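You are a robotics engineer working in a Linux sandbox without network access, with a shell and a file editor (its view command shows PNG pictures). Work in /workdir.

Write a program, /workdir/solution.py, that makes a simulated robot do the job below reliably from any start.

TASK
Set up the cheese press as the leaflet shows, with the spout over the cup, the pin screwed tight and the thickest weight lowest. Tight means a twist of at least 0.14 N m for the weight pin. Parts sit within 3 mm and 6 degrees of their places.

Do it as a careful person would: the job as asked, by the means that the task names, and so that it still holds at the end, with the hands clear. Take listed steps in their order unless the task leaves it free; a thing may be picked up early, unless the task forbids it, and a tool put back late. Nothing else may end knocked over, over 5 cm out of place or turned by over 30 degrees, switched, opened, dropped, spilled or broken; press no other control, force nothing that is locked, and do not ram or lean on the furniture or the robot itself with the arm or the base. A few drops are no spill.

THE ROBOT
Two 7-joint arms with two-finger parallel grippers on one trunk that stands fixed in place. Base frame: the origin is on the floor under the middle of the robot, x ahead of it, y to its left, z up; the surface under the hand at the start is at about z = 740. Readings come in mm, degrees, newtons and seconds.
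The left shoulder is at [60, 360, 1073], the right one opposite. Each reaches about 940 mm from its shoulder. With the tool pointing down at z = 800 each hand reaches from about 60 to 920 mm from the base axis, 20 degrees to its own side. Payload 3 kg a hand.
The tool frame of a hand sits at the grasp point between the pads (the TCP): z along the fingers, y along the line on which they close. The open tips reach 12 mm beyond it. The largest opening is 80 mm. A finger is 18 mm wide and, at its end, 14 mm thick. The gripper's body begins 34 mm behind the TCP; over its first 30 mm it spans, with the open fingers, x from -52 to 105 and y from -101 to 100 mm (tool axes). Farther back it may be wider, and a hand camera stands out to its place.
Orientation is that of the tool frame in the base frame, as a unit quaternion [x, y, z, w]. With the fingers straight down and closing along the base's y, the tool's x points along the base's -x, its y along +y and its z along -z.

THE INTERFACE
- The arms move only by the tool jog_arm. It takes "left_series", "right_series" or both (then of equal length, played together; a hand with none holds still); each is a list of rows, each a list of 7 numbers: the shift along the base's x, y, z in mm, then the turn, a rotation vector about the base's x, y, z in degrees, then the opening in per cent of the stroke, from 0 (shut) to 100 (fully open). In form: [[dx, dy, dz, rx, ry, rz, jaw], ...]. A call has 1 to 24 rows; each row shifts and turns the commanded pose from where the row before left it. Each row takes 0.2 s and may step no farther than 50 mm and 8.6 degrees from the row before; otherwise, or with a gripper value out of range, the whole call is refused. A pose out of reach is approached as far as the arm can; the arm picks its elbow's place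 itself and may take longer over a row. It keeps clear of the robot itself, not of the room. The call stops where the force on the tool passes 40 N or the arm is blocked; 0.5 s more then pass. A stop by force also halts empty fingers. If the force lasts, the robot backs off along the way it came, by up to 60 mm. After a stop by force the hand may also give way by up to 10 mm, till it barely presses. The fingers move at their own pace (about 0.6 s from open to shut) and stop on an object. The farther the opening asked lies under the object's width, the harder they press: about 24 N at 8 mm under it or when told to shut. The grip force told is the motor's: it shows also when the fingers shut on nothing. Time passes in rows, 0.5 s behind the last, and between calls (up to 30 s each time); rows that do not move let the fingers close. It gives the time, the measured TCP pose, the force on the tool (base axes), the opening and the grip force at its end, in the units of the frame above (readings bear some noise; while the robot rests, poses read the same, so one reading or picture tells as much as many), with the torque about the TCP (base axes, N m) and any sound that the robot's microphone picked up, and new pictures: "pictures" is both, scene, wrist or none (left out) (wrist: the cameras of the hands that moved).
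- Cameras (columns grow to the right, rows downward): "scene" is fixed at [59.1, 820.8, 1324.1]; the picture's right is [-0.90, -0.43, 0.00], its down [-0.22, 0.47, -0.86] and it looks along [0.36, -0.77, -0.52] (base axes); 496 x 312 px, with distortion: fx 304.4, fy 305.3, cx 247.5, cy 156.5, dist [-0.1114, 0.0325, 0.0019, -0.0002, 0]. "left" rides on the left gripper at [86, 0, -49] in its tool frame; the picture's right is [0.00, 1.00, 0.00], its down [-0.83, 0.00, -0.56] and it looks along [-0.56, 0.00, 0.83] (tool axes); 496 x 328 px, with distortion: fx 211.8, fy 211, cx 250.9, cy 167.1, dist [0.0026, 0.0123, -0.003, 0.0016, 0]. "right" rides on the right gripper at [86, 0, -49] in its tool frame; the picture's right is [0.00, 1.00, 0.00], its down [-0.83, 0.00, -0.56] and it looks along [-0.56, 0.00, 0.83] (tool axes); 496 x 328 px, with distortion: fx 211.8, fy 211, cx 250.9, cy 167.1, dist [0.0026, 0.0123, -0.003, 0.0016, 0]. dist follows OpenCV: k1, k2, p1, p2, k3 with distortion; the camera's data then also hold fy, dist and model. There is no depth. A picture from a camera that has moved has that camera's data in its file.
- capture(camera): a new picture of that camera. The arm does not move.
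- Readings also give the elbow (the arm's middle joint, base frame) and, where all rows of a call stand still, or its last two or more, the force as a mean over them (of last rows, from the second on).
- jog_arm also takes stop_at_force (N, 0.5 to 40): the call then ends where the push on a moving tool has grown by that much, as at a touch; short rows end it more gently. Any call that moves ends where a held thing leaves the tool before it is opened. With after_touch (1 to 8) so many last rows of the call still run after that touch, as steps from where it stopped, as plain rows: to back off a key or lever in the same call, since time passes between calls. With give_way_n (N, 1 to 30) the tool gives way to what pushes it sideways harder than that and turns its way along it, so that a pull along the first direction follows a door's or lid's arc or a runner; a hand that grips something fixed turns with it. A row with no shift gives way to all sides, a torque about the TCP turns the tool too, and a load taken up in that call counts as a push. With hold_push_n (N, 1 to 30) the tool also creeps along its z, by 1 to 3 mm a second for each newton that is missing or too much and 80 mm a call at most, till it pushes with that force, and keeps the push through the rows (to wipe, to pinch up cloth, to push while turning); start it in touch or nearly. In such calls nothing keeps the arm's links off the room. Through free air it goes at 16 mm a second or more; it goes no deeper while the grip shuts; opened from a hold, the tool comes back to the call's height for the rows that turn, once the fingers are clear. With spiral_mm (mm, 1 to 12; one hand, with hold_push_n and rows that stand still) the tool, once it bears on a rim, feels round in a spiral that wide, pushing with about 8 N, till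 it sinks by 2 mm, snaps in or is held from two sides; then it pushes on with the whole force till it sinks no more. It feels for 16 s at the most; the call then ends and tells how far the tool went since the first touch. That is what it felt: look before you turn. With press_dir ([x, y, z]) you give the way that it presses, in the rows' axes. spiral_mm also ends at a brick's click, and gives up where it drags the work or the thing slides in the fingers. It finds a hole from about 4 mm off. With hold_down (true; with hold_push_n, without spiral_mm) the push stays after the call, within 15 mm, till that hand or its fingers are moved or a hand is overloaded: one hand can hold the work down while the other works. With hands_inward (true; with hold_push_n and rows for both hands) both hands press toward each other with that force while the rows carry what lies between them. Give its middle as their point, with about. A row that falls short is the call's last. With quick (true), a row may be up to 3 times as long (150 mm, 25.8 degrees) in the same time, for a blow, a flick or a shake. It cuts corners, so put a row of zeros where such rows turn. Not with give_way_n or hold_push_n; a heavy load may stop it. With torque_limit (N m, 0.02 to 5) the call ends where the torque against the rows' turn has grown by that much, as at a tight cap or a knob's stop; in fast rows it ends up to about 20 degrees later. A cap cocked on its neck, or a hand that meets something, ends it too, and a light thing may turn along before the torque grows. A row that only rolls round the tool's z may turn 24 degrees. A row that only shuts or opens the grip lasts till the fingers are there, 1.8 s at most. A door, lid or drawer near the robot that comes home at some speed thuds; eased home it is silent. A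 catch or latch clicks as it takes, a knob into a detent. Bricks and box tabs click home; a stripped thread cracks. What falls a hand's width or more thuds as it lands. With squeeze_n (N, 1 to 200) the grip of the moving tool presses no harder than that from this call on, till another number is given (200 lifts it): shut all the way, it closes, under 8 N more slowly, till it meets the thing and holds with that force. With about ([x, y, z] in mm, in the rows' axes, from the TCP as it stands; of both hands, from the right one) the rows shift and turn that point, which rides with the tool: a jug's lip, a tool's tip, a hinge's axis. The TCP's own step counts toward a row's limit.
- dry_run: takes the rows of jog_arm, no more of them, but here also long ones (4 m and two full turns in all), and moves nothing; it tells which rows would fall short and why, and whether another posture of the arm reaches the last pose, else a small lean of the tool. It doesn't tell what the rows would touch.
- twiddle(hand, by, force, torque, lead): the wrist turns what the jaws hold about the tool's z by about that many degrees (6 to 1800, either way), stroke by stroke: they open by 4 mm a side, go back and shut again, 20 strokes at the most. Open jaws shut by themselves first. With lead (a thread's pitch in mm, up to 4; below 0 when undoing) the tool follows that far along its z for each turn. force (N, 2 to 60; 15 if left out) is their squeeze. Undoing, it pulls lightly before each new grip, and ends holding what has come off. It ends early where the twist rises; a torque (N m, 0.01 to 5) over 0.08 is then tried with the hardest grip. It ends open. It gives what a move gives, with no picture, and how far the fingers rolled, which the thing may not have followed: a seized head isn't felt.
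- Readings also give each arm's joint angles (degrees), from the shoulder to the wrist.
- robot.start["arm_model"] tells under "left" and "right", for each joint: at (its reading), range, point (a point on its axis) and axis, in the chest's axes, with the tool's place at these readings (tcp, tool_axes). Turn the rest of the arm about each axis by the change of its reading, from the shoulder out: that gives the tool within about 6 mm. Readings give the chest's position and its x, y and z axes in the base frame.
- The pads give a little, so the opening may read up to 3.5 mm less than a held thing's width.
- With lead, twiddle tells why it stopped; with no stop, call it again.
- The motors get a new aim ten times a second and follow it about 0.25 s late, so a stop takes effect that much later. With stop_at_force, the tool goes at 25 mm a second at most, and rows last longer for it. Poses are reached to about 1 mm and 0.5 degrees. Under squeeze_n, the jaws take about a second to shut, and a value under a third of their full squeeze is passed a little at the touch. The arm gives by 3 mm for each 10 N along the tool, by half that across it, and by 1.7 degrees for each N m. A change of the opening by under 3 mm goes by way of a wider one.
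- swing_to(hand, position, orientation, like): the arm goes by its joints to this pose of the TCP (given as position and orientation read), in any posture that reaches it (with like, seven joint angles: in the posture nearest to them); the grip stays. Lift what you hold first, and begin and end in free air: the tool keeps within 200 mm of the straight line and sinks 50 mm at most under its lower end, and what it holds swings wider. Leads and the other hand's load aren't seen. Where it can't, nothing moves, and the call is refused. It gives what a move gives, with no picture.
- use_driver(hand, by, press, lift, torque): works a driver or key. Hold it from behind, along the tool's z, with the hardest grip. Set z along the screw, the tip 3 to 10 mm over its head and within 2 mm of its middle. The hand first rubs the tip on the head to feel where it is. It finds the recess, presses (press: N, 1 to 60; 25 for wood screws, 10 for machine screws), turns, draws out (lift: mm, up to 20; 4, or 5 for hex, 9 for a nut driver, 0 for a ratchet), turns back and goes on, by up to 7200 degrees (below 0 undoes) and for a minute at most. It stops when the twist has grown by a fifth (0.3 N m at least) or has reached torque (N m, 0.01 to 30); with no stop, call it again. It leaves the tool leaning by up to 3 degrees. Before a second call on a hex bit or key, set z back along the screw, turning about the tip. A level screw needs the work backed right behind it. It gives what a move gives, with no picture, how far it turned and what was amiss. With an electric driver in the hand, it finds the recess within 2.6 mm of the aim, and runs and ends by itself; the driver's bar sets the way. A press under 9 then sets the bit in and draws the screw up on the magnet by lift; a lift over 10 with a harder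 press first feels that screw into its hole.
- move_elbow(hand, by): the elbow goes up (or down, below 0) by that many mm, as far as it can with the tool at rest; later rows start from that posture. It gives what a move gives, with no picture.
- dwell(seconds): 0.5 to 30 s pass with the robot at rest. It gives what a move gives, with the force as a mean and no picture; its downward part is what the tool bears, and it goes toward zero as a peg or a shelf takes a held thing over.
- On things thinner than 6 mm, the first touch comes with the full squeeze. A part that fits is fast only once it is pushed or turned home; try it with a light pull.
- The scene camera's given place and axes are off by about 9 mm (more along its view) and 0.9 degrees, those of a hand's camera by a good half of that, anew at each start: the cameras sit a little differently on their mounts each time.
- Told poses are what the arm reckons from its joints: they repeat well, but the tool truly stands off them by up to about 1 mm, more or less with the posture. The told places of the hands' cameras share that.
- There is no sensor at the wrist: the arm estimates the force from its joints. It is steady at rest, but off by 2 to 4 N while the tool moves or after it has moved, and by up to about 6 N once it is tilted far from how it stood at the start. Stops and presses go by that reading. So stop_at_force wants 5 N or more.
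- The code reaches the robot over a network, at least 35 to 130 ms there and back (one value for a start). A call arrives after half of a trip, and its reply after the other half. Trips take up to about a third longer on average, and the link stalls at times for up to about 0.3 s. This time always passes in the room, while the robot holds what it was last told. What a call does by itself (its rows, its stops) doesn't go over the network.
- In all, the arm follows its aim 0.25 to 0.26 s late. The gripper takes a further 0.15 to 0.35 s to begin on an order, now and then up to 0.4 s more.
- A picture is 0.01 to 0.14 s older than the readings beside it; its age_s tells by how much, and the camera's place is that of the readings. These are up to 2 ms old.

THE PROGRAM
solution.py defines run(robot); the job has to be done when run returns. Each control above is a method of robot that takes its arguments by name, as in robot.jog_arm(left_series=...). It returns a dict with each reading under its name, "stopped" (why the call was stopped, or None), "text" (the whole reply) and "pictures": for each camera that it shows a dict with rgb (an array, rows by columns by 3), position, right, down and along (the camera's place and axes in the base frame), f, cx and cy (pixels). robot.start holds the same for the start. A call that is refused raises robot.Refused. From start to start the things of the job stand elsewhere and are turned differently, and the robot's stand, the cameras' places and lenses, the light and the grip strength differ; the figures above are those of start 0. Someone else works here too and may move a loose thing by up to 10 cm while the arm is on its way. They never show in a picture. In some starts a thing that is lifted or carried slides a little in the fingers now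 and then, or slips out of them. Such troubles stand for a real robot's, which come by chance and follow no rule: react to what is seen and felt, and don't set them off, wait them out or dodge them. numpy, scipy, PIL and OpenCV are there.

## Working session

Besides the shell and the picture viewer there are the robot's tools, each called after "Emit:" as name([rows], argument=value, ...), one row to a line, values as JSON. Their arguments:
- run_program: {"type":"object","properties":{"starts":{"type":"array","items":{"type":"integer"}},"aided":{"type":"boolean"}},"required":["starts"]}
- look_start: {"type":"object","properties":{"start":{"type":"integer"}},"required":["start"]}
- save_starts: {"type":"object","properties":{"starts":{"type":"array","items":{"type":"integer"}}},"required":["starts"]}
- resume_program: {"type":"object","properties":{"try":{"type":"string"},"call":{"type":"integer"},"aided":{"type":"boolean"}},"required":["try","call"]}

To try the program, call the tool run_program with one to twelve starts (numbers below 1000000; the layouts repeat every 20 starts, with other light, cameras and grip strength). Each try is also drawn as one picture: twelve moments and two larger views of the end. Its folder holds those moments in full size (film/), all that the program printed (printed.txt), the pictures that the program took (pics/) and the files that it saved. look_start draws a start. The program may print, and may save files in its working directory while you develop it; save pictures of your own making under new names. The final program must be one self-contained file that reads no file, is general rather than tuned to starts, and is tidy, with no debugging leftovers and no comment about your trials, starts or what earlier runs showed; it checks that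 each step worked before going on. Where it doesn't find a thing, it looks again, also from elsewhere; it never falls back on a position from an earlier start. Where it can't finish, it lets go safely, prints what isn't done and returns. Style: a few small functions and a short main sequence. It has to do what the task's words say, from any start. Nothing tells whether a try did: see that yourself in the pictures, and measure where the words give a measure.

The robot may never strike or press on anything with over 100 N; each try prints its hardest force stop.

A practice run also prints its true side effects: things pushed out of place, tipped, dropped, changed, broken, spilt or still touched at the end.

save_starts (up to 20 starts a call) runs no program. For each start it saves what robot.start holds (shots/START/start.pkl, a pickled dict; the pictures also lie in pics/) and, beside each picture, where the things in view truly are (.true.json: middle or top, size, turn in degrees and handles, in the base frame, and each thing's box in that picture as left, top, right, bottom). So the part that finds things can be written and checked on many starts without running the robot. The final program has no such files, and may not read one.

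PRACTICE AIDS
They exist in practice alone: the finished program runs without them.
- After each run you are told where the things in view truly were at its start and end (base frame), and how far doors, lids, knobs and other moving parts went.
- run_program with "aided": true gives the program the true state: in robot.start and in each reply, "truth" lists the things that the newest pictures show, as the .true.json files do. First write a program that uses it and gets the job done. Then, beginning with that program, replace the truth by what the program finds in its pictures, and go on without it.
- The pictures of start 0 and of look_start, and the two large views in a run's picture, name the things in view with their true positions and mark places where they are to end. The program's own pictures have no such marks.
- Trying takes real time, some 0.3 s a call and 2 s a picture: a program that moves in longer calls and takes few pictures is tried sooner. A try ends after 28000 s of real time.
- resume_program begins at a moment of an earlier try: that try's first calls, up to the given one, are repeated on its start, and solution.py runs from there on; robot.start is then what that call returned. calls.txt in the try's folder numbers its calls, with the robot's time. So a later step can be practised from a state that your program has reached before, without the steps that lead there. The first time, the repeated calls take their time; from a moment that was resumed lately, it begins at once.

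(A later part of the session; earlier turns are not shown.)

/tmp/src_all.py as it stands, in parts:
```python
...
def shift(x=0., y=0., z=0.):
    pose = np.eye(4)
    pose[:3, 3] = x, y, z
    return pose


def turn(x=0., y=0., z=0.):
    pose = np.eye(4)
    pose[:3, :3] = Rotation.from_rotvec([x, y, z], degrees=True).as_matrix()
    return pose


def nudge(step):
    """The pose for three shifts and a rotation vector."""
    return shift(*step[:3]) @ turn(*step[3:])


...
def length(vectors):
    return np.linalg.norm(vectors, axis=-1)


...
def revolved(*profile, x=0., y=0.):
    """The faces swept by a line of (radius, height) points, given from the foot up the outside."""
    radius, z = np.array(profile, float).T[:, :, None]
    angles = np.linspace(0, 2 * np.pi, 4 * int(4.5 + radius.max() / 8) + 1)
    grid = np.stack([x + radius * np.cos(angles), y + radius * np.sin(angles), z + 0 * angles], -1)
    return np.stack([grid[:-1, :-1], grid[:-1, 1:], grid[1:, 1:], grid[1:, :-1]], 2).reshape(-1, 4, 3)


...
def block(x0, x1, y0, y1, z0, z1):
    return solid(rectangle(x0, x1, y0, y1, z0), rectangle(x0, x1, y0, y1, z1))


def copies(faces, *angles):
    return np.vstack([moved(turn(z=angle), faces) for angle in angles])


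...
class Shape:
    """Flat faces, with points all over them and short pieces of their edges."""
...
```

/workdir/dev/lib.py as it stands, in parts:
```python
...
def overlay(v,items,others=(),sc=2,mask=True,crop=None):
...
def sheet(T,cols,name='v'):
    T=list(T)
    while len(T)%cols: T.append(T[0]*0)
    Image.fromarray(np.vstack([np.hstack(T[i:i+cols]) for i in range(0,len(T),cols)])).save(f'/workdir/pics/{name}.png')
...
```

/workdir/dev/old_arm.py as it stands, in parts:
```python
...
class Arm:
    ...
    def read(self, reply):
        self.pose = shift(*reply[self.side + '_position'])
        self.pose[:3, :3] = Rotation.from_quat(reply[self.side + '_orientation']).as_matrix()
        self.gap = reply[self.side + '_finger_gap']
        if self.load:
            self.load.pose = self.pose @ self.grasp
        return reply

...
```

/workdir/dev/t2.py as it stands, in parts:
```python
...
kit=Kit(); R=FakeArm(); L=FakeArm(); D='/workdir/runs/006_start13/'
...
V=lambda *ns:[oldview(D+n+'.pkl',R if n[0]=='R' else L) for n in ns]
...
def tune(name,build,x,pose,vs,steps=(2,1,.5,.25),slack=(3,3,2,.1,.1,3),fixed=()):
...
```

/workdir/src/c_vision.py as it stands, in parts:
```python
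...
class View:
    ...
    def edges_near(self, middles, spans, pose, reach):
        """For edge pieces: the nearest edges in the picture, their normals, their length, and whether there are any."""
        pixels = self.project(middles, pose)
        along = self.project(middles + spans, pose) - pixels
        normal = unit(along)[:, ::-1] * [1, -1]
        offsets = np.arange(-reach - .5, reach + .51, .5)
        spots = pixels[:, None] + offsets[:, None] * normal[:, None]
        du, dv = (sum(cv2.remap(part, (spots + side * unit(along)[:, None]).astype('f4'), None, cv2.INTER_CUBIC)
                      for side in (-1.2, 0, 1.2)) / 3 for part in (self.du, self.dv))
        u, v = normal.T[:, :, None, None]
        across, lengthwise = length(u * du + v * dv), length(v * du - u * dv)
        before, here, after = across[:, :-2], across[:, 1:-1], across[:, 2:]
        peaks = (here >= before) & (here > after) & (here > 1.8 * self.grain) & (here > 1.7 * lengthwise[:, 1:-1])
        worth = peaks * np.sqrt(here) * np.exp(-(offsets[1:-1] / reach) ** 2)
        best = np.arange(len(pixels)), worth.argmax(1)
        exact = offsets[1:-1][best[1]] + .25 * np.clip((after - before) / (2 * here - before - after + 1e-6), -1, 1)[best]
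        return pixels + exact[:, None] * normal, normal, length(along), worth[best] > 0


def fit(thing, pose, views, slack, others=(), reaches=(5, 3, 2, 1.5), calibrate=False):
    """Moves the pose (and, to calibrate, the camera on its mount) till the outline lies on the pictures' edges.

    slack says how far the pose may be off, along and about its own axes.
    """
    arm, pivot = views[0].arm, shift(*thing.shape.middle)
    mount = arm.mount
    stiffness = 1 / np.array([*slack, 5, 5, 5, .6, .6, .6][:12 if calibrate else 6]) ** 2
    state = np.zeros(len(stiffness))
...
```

View /workdir/pics/v.png

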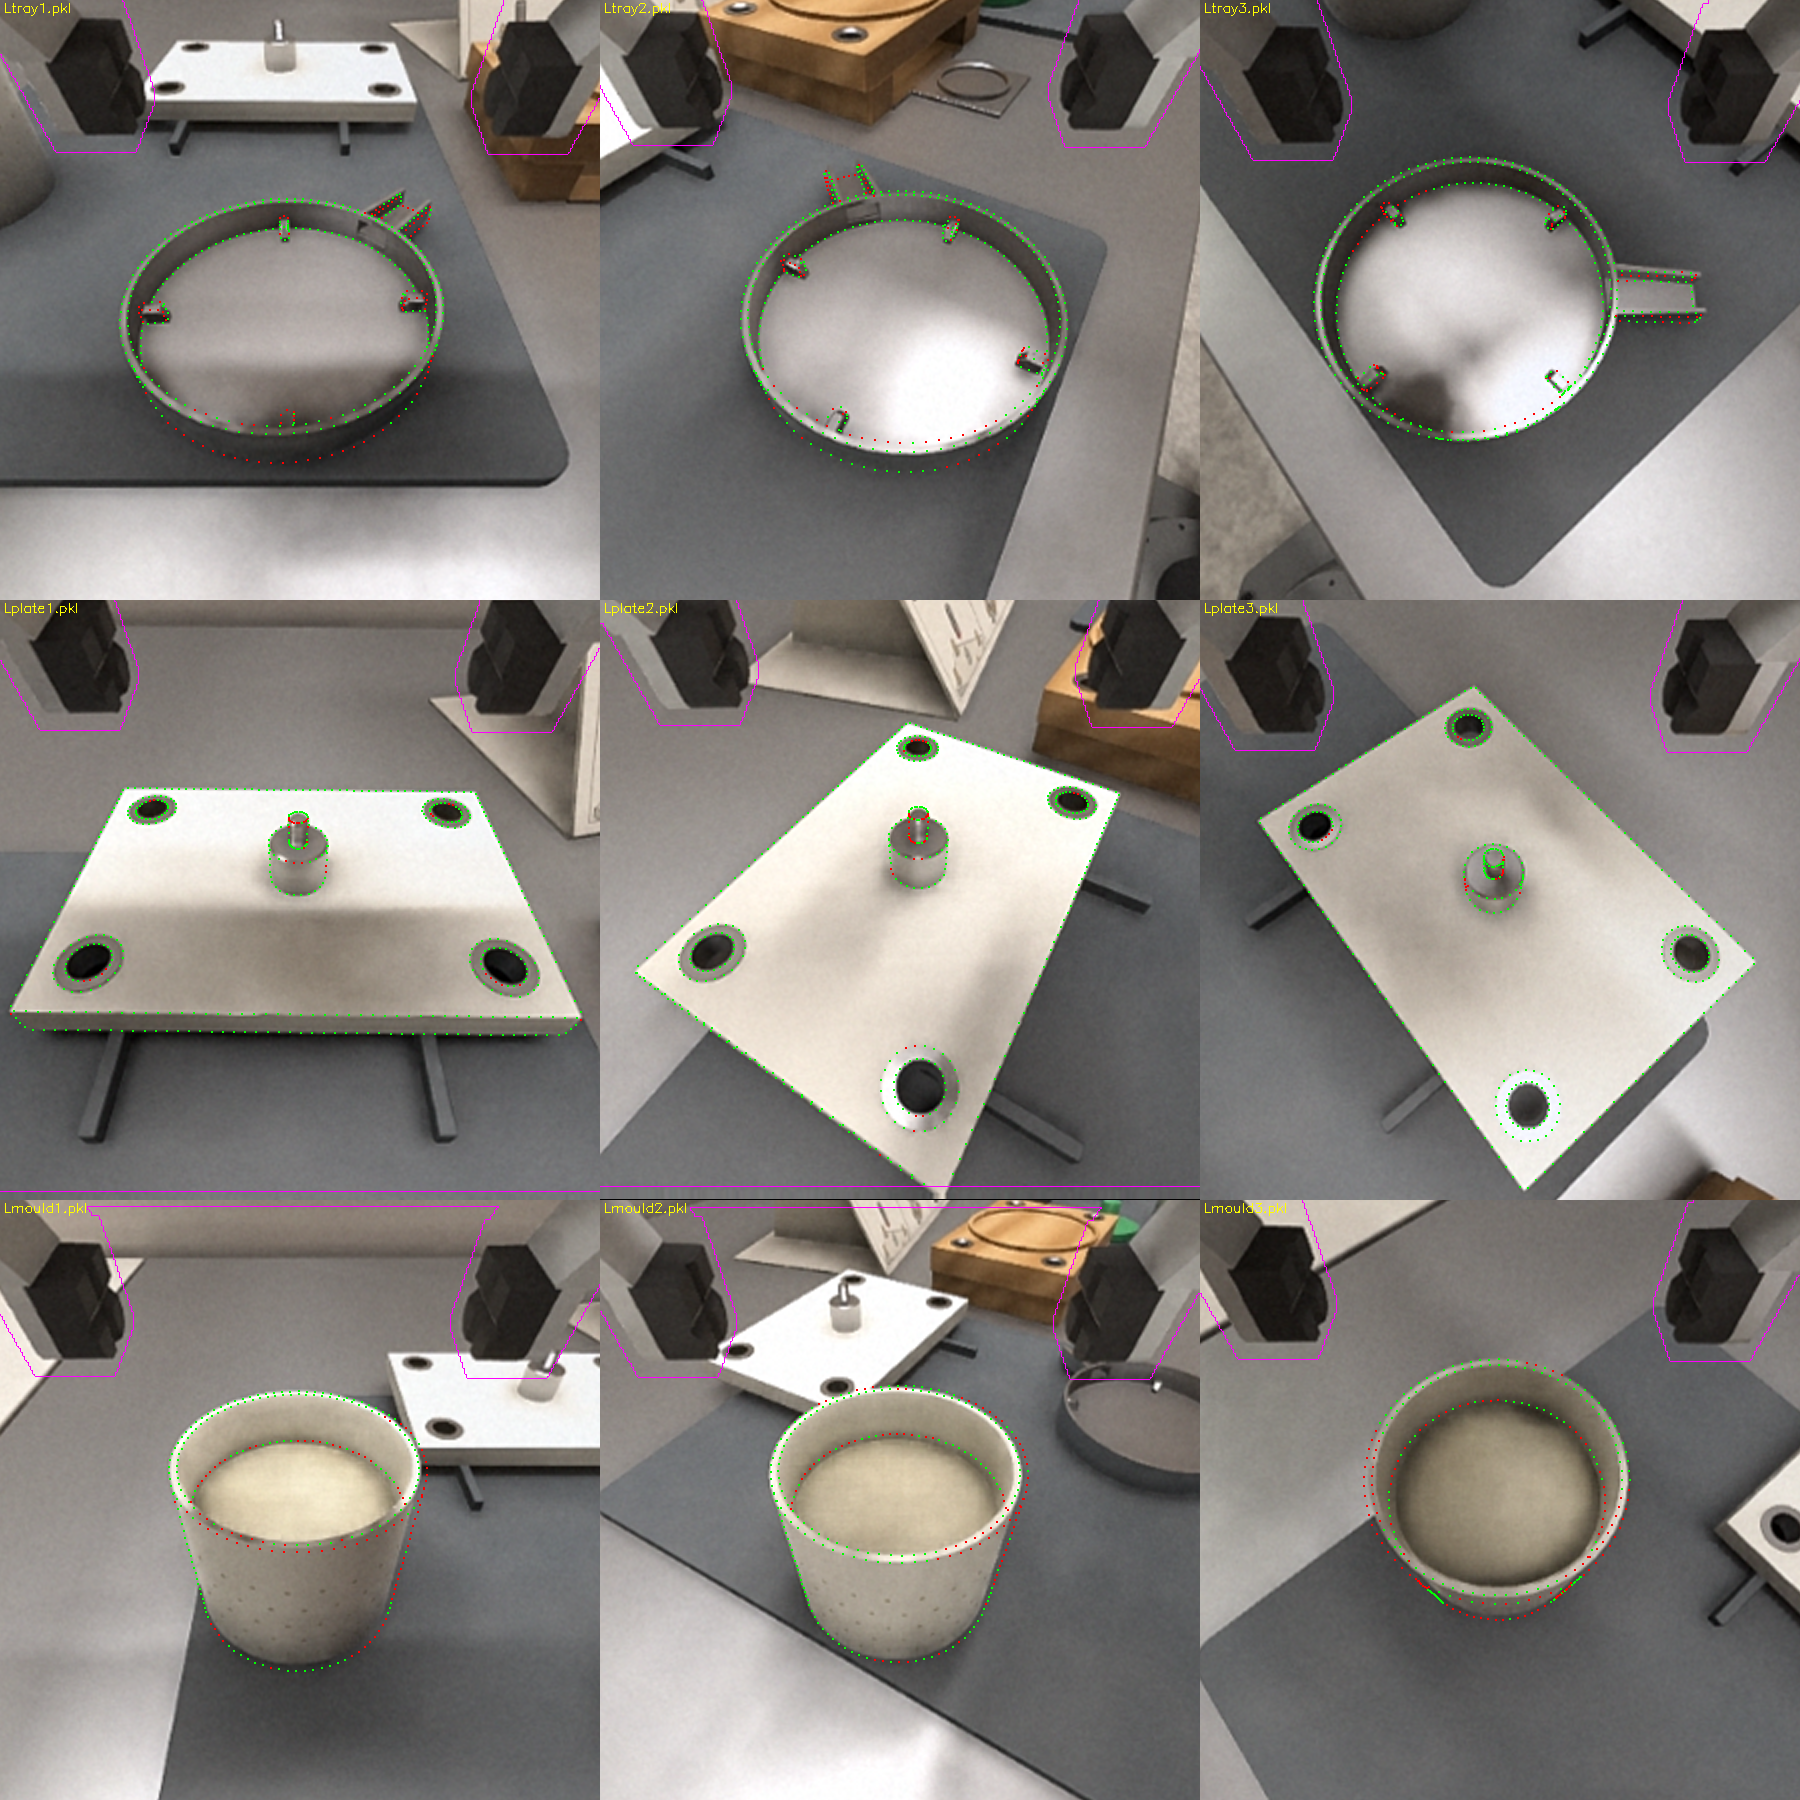

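View /workdir/pics/w.png

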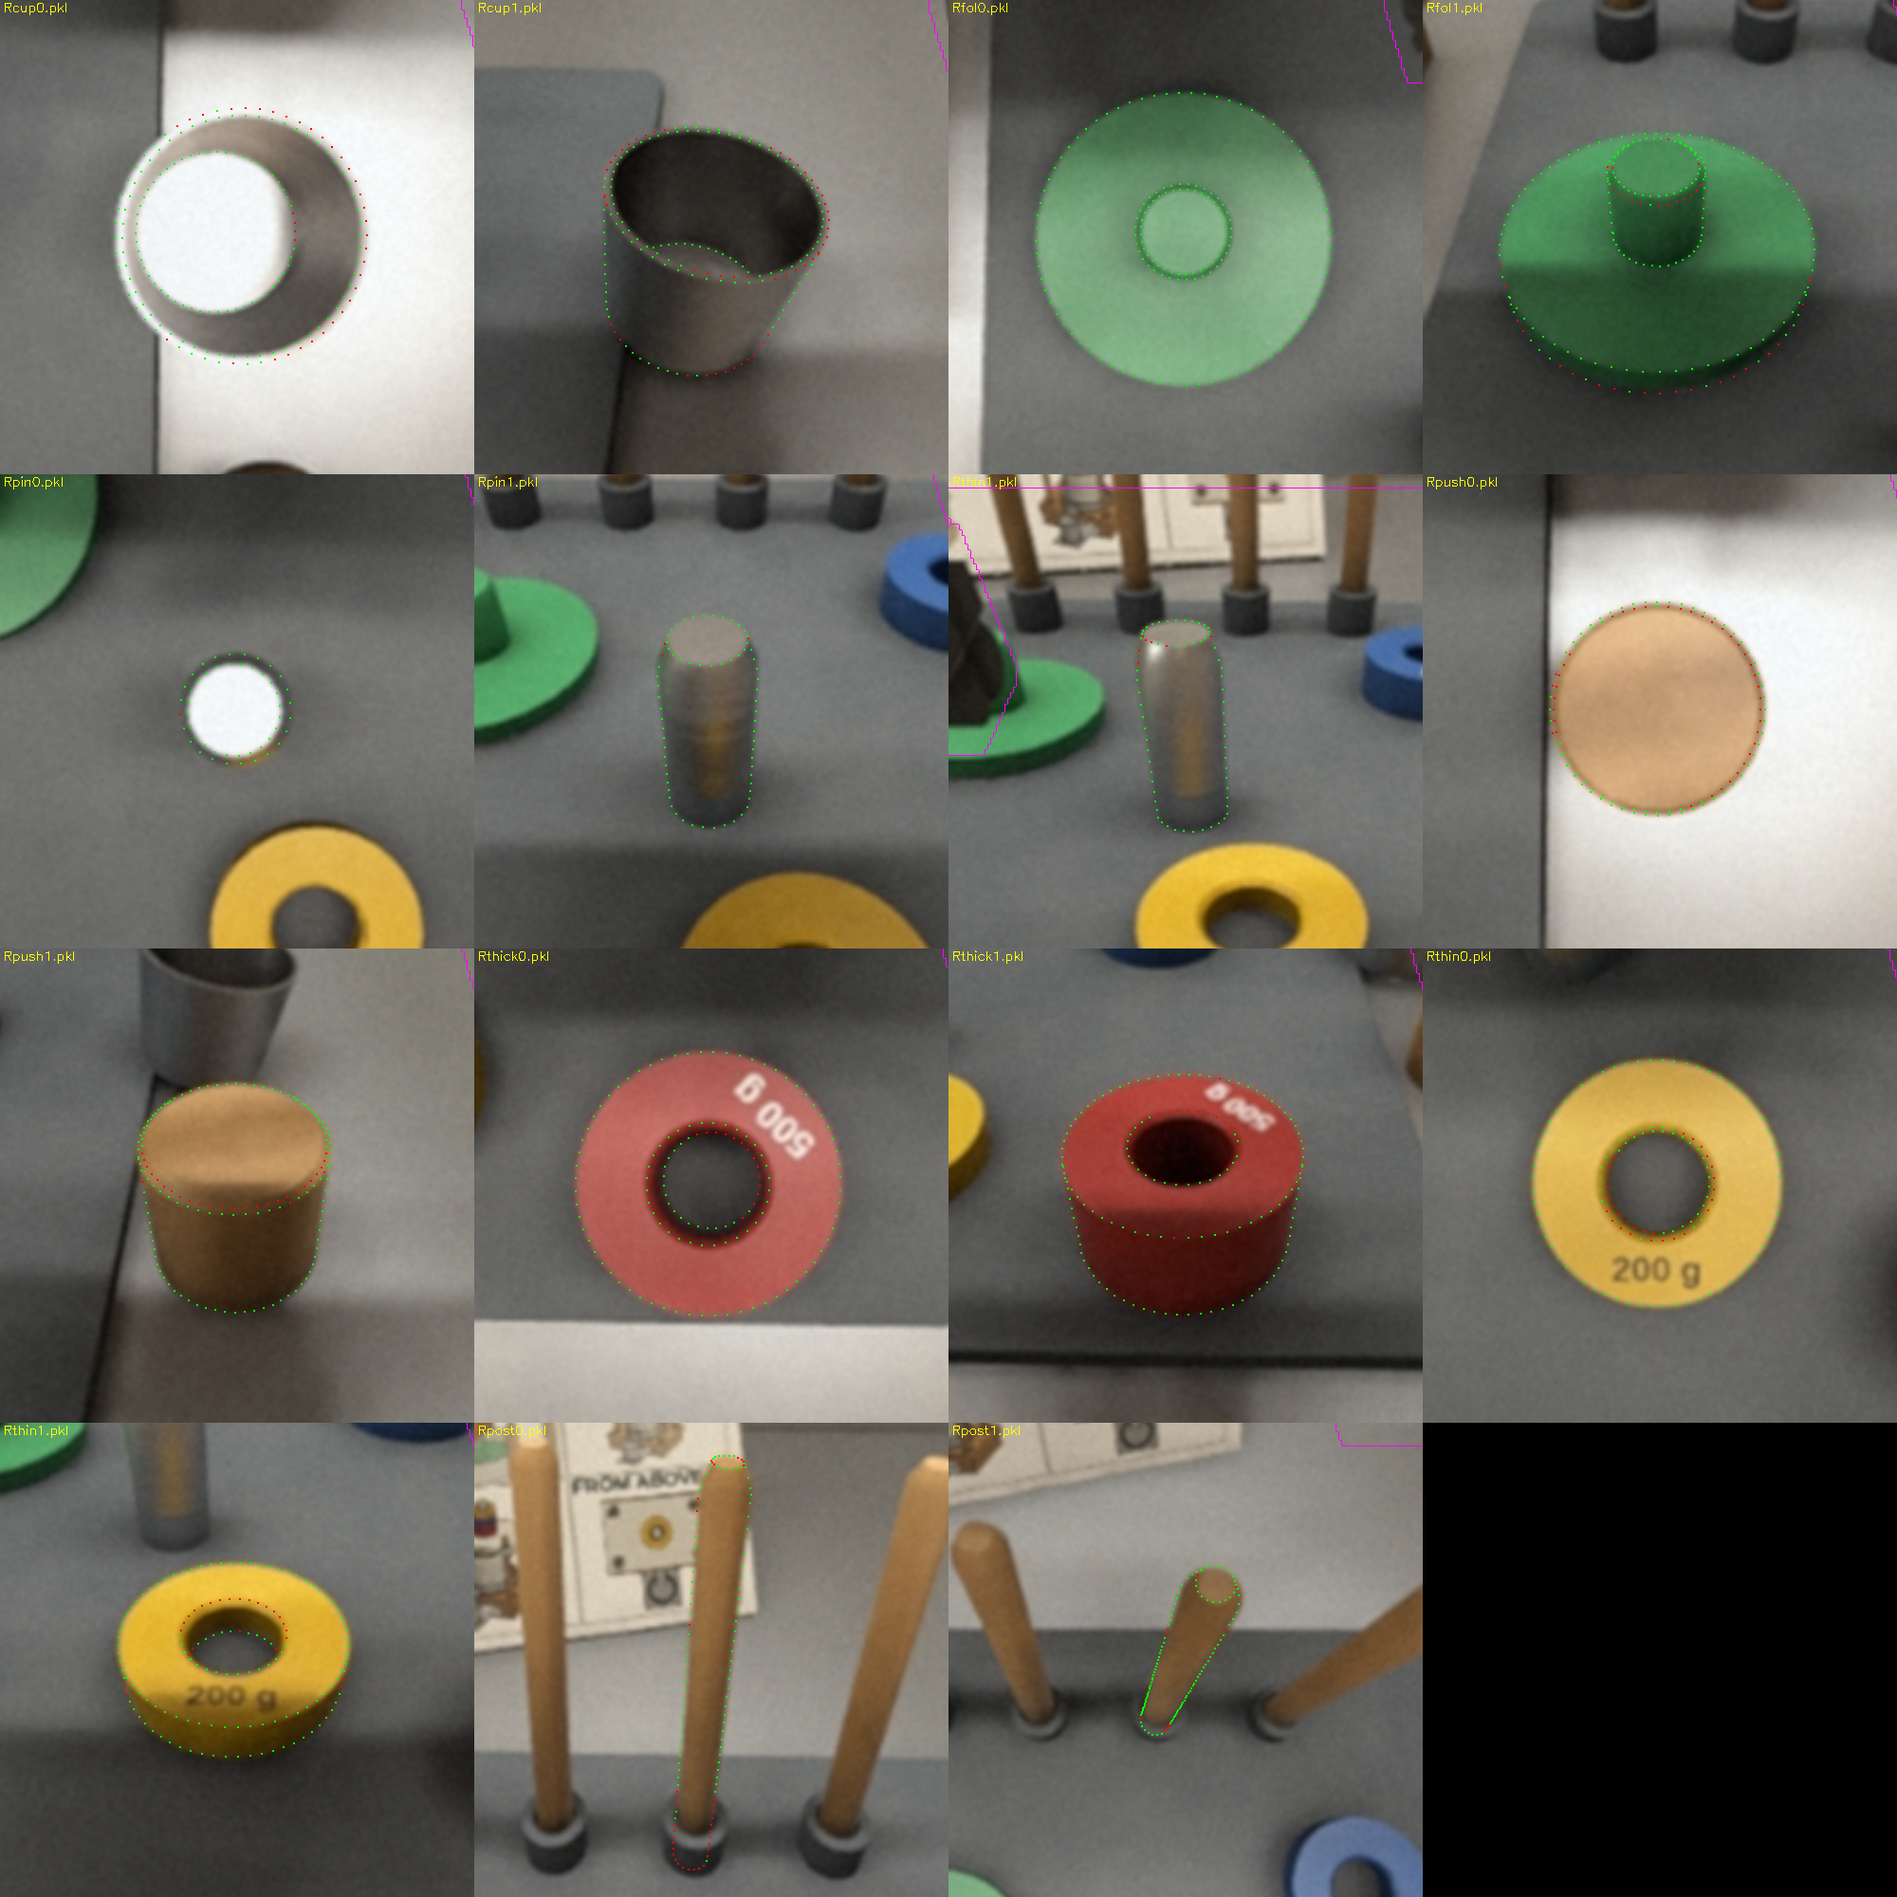

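```bash
cd /workdir && python3 - <<'E'
s=open('src/c_vision.py').read()
s=s.replace("""        best = np.arange(len(pixels)), worth.argmax(1)
        exact = offsets[1:-1][best[1]] + .25 * np.clip((after - before) / (2 * here - before - after + 1e-6), -1, 1)[best]
        return pixels + exact[:, None] * normal, normal, length(along), worth[best] > 0
""","""        exact = offsets[1:-1] + .25 * np.clip((after - before) / (2 * here - before - after + 1e-6), -1, 1)
        worth = worth ** POW
        offset = (worth * exact).sum(1) / (worth.sum(1) + 1e-9)
        return pixels + offset[:, None] * normal, normal, length(along), peaks.any(1)
""").replace("HUES =","POW = 1\nHUES =")
open('src/c_vision.py','w').write(s)
E
cat > dev/t4.py <<'E'
exec(open('/workdir/dev/t2.py').read().split("if __name__")[0])
cases=[(kit.tray,shift(438,138.8,749)@turn(z=139),V('Ltray1','Ltray2')),(kit.plate,shift(674,154,757),V('Lplate1')),(kit.mould,shift(529.5,324,749),V('Lmould1','Lmould2')),(kit.mould,shift(529.5,324,749),V('Lmould1')),
(kit.cup,shift(585,-553,744)@turn(x=11.5),V('Rcup1')),(kit.follower,shift(557.5,-267,747),V('Rfol1')),(kit.pin,shift(499.5,-350,747),V('Rpin1')),(kit.pusher,shift(497,-568,739),V('Rpush1')),(kit.weights[2],shift(437.5,-372,747),V('Rthin1')),(kit.posts[0],shift(667,-362,747),V('Rpost0'))]
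for POW,re in((8,(5,3,2,1.5)),(8,(8,6,4,3,2,1.5,1.5,1.5)),(1,(8,6,4,3,2,1.5,1.5,1.5)),(1,(8,8,6,6,4,4,3,3,2,2,1.5,1.5)),(2,(8,8,6,6,4,4,3,3,2,2,1.5,1.5))):
    print(POW,re); rng=np.random.default_rng(0); out=[]
    for t,p,vs in cases:
        P=[fit(t,p@nudge(rng.normal(size=6)*[2.5,2.5,1,0,0,2]),vs,[5,5,2,.2,.2,4],reaches=re)[:3,3] for _ in range(20)]
        P=np.array(P); m=np.median(P,0); e=length(P-m); out.append(f'{t.name} {m.round(1)} {(e>.7).sum()}')
    print('  ',' | '.join(out))
E
time python3 dev/t4.py
```

```text
8 (5, 3, 2, 1.5)
   tray [438.1 139.1 749.3] 10 | plate [674.6 153.9 757.7] 3 | mould [531.5 324.  749.5] 20 | mould [533.6 324.2 747.2] 9 | cup [ 586.7 -552.6  742.6] 0 | follower [ 558.  -267.2  746.6] 2 | pin [ 500.  -349.9  747.1] 1 | pusher [ 497.1 -567.6  738.2] 1 | thin weight [ 437.1 -371.9  747.9] 5 | post [ 670.5 -362.7  746. ] 8
8 (8, 6, 4, 3, 2, 1.5, 1.5, 1.5)
   tray [438.1 139.1 749.3] 0 | plate [674.6 153.9 757.7] 1 | mould [531.9 323.3 749.7] 11 | mould [533.6 324.2 747.1] 0 | cup [ 586.6 -552.6  742.9] 0 | follower [ 558.  -267.2  746.6] 0 | pin [ 500.  -349.9  747.1] 0 | pusher [ 497.1 -567.6  738.2] 0 | thin weight [ 437.1 -371.9  747.9] 0 | post [ 670.3 -362.7  746. ] 7
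1 (8, 6, 4, 3, 2, 1.5, 1.5, 1.5)
   tray [438.1 139.  749.3] 0 | plate [674.6 153.9 757.7] 1 | mould [531.8 323.5 748.6] 1 | mould [533.6 324.2 747.3] 0 | cup [ 586.6 -552.6  742.8] 0 | follower [ 558.  -267.2  746.6] 0 | pin [ 500.  -349.9  747.1] 0 | pusher [ 497.1 -567.6  738.2] 0 | thin weight [ 437.1 -371.9  747.9] 0 | post [ 670.6 -362.7  746. ] 9
1 (8, 8, 6, 6, 4, 4, 3, 3, 2, 2, 1.5, 1.5)
   tray [438.1 139.  749.3] 0 | plate [674.6 153.9 757.7] 0 | mould [531.8 323.4 748.7] 0 | mould [533.6 324.2 747.2] 0 | cup [ 586.6 -552.6  742.8] 1 | follower [ 558.  -267.2  746.6] 0 | pin [ 500.  -349.9  747.1] 0 | pusher [ 497.1 -567.6  738.2] 0 | thin weight [ 437.1 -371.9  747.9] 0 | post [ 670.8 -362.8  746.2] 12
2 (8, 8, 6, 6, 4, 4, 3, 3, 2, 2, 1.5, 1.5)
   tray [438.1 139.  749.3] 0 | plate [674.6 153.9 757.7] 0 | mould [532.  323.2 749.5] 0 | mould [533.6 324.2 747.2] 0 | cup [ 586.6 -552.6  742.8] 2 | follower [ 558.  -267.2  746.6] 0 | pin [ 500.  -349.9  747.1] 0 | pusher [ 497.1 -567.6  738.2] 0 | thin weight [ 437.1 -371.9  747.9] 0 | post [ 670.5 -362.7  746. ] 9
real	0m22.764s
user	0m22.571s
sys	0m0.077s
```

```bash
cd /workdir && sed -i '/worth = worth \*\* POW/d; /^POW = 1$/d; s/reaches=(5, 3, 2, 1.5)/reaches=(8, 6, 4, 3, 2, 1.5, 1.5, 1.5)/' src/c_vision.py && cat > dev/t5.py <<'E'
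exec(open('/workdir/dev/t2.py').read().split("if __name__")[0])
st=(1,.5,.25)
T=[]
vs=V('Lmould0','Lmould1','Lmould2','Lmould3')
t,p=tune('mould',lambda rb,r,ri,h,zc,rc:Shape(revolved((0,0),(rb,0),(r,h),(ri,h),(rc,zc),(0,zc))),dict(rb=46,r=46,ri=43.5,h=80,zc=55,rc=43),shift(530.5,324,749),vs,st,slack=(3,3,.3,.02,.02,.1)); T+=[overlay(v,[(t,p)],crop=600,sc=3) for v in vs[1:]]
vs=V('Ltray0','Ltray1','Ltray2','Ltray3')
t,p=tune('tray',lambda r,ri,h,zf,sx,w,w0,s0,s1,s2,l0,l1,lw,lz:Shape(revolved((0,0),(r,0),(r,h),(ri,h),(ri,zf),(0,zf)),block(sx,-59,-w0,w0,s0,s1),block(-96,-59,w0,w,s0,s2),block(-96,-59,-w,-w0,s0,s2),copies(block(l0,l1,-lw,lw,zf,lz),45,135,225,315)),dict(r=60,ri=57.5,h=20,zf=4,sx=-94,w=10,w0=8,s0=4,s1=6,s2=12,l0=48,l1=56,lw=2,lz=12),shift(438,138.8,749)@turn(z=139),vs,st,slack=(3,3,.3,.02,.02,3)); T+=[overlay(v,[(t,p)],crop=600,sc=3) for v in vs[1:]]
vs=V('Rfol0','Rfol1','Rb1','Rb4','Rb8','Rpin1')
t,p=tune('fol',lambda r,h,k,kt,kz:Shape(revolved((0,0),(r,0),(r,h),(k,h),(k,kz),(kt,34),(0,34))),dict(r=42,h=10,k=12,kt=10.5,kz=32.5),shift(557.5,-267,746.7),vs,st,slack=(3,3,.3,.02,.02,.1)); T+=[overlay(v,[(t,p)],crop=600,sc=4) for v in vs[1:2]]
vs=V('Rpush0','Rpush1','Rcup0')
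t,p=tune('push',lambda r,rt,kz,h:Shape(revolved((0,0),(r,0),(r,kz),(rt,h),(0,h))),dict(r=23,rt=22,kz=39,h=40),shift(497,-568,738.7),vs,st,slack=(3,3,.3,.02,.02,.1)); T+=[overlay(v,[(t,p)],crop=600,sc=4) for v in vs[1:2]]
vs=V('Rpost0','Rpost1','Rb1','Rb4','Rb8','Rb7')
t,p=tune('post',lambda r,rt,kz,h:Shape(revolved((r,22),(r,kz),(rt,h),(0,h))),dict(r=7,rt=4.3,kz=163,h=172),shift(667,-362,746.7),vs,st,slack=(3,3,.3,.3,.3,.1)); T+=[overlay(v,[(t,p)],crop=600,sc=4) for v in vs[0:1]]
vs=V('Rpin0','Rpin1','Rthin1','Rfol0','Rthin0')
t,p=tune('pin',lambda r,rt,kz,h:Shape(revolved((0,0),(r,0),(r,kz),(rt,h),(0,h))),dict(r=12,rt=9.2,kz=48,h=58),shift(499.5,-350,746.7),vs,st,slack=(3,3,.3,.02,.02,.1))
vs=V('Rcup0','Rcup1','Rpush1','Rpush0')
t,p=tune('cup',lambda r,ri,rb,h,rf,zf:Shape(revolved((0,0),(rb,0),(r,h),(ri,h),(rf,zf),(0,zf))),dict(r=27,ri=25.5,rb=23.5,h=42,rf=22.2,zf=2),shift(585,-553,744)@turn(x=11.5),vs,st,slack=(3,3,1,2,2,.1))
vs=V('Rthin0','Rthin1','Rpin0','Rthick0','Rpin1')
t,p=tune('thin',lambda r,ri,rb,h:Shape(revolved((rb,0),(r,0),(r,h),(ri,h),(rb,0))),dict(r=29,ri=13.5,rb=13,h=12),shift(437.5,-372,746.7),vs,st,slack=(3,3,.3,.02,.02,.1))
vs=V('Rthick0','Rthick1','Rthin0','Rpin0')
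t,p=tune('thick',lambda r,ri,rb,h:Shape(revolved((rb,0),(r,0),(r,h),(ri,h),(rb,0))),dict(r=29,ri=13.5,rb=13,h=30),shift(411.5,-462,746.7),vs,st,slack=(3,3,.3,.02,.02,.1))
vs=V('Lplate0','Lplate1','Lplate2','Lplate3')
t,p=tune('plate',lambda x,y,h,b,bz,s,sz,r,ri,rz:Shape(block(-x,x,-y,y,14-h,14),revolved((b,14),(b,bz),(s,bz),(s,sz),(0,sz)),*[revolved((r,rz),(ri,rz),x=a,y=c) for a,c in SOCKETS]),dict(x=64,y=95,h=14,b=12,bz=33,s=3.7,sz=46,r=12,ri=8,rz=14.3),shift(674,154,758),vs,st,slack=(3,3,.3,.02,.02,2))
sheet(T,3)
E
time python3 dev/t5.py
```

```text
mould 0.331 0.283 {'rb': 45.75, 'r': 46, 'ri': 43.25, 'h': 80, 'zc': 53.5, 'rc': 43} [530.42 323.99 749.07] h0.0 t0.0 [-0.01 -0.    0.01]
tray 0.396 0.306 {'r': 60, 'ri': 58.0, 'h': 19.5, 'zf': 3.5, 'sx': -93.0, 'w': 8.75, 'w0': 8, 's0': 3.5, 's1': 6, 's2': 14.5, 'l0': 49.75, 'l1': 56.0, 'lw': 2, 'lz': 10.0} [438.42 138.8  749.22] h138.8 t0.0 [ -0.01   0.01 138.82]
fol 0.352 0.332 {'r': 42, 'h': 10, 'k': 11.25, 'kt': 10.75, 'kz': 32.75} [ 557.64 -267.21  747.13] h-0.0 t0.0 [-0.    0.   -0.01]
push 0.43 0.361 {'r': 23, 'rt': 21, 'kz': 39, 'h': 40} [ 496.89 -567.92  738.3 ] h0.0 t0.0 [ 0. -0.  0.]
post 0.32 0.252 {'r': 6.75, 'rt': 4.05, 'kz': 165.75, 'h': 172.25} [ 668.97 -362.39  746.68] h-0.0 t0.4 [-0.04 -0.36 -0.  ]
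pin 0.4 0.323 {'r': 12, 'rt': 9.2, 'kz': 52.0, 'h': 58} [ 499.91 -349.88  747.14] h0.0 t0.0 [0.   0.   0.01]
cup 0.517 0.407 {'r': 25.75, 'ri': 25.5, 'rb': 24.0, 'h': 42, 'rf': 22.2, 'zf': 0.75} [ 584.91 -552.97  743.59] h-0.0 t11.4 [11.33  0.8   0.08]
thin 0.444 0.391 {'r': 29, 'ri': 12.5, 'rb': 13.75, 'h': 12.5} [ 437.49 -371.86  747.27] h0.0 t0.0 [ 0. -0.  0.]
thick 0.368 0.324 {'r': 29, 'ri': 14.0, 'rb': 13.25, 'h': 30} [ 411.66 -461.75  747.4 ] h0.0 t0.0 [-0.  0.  0.]
plate 0.296 0.235 {'x': 64, 'y': 95, 'h': 13.5, 'b': 12, 'bz': 33, 's': 2.95, 'sz': 46, 'r': 12, 'ri': 7, 'rz': 13.3} [674.32 153.93 757.84] h-0.3 t0.0 [-0.03 -0.01 -0.31]
real	0m18.242s
user	0m18.343s
sys	0m0.149s
```

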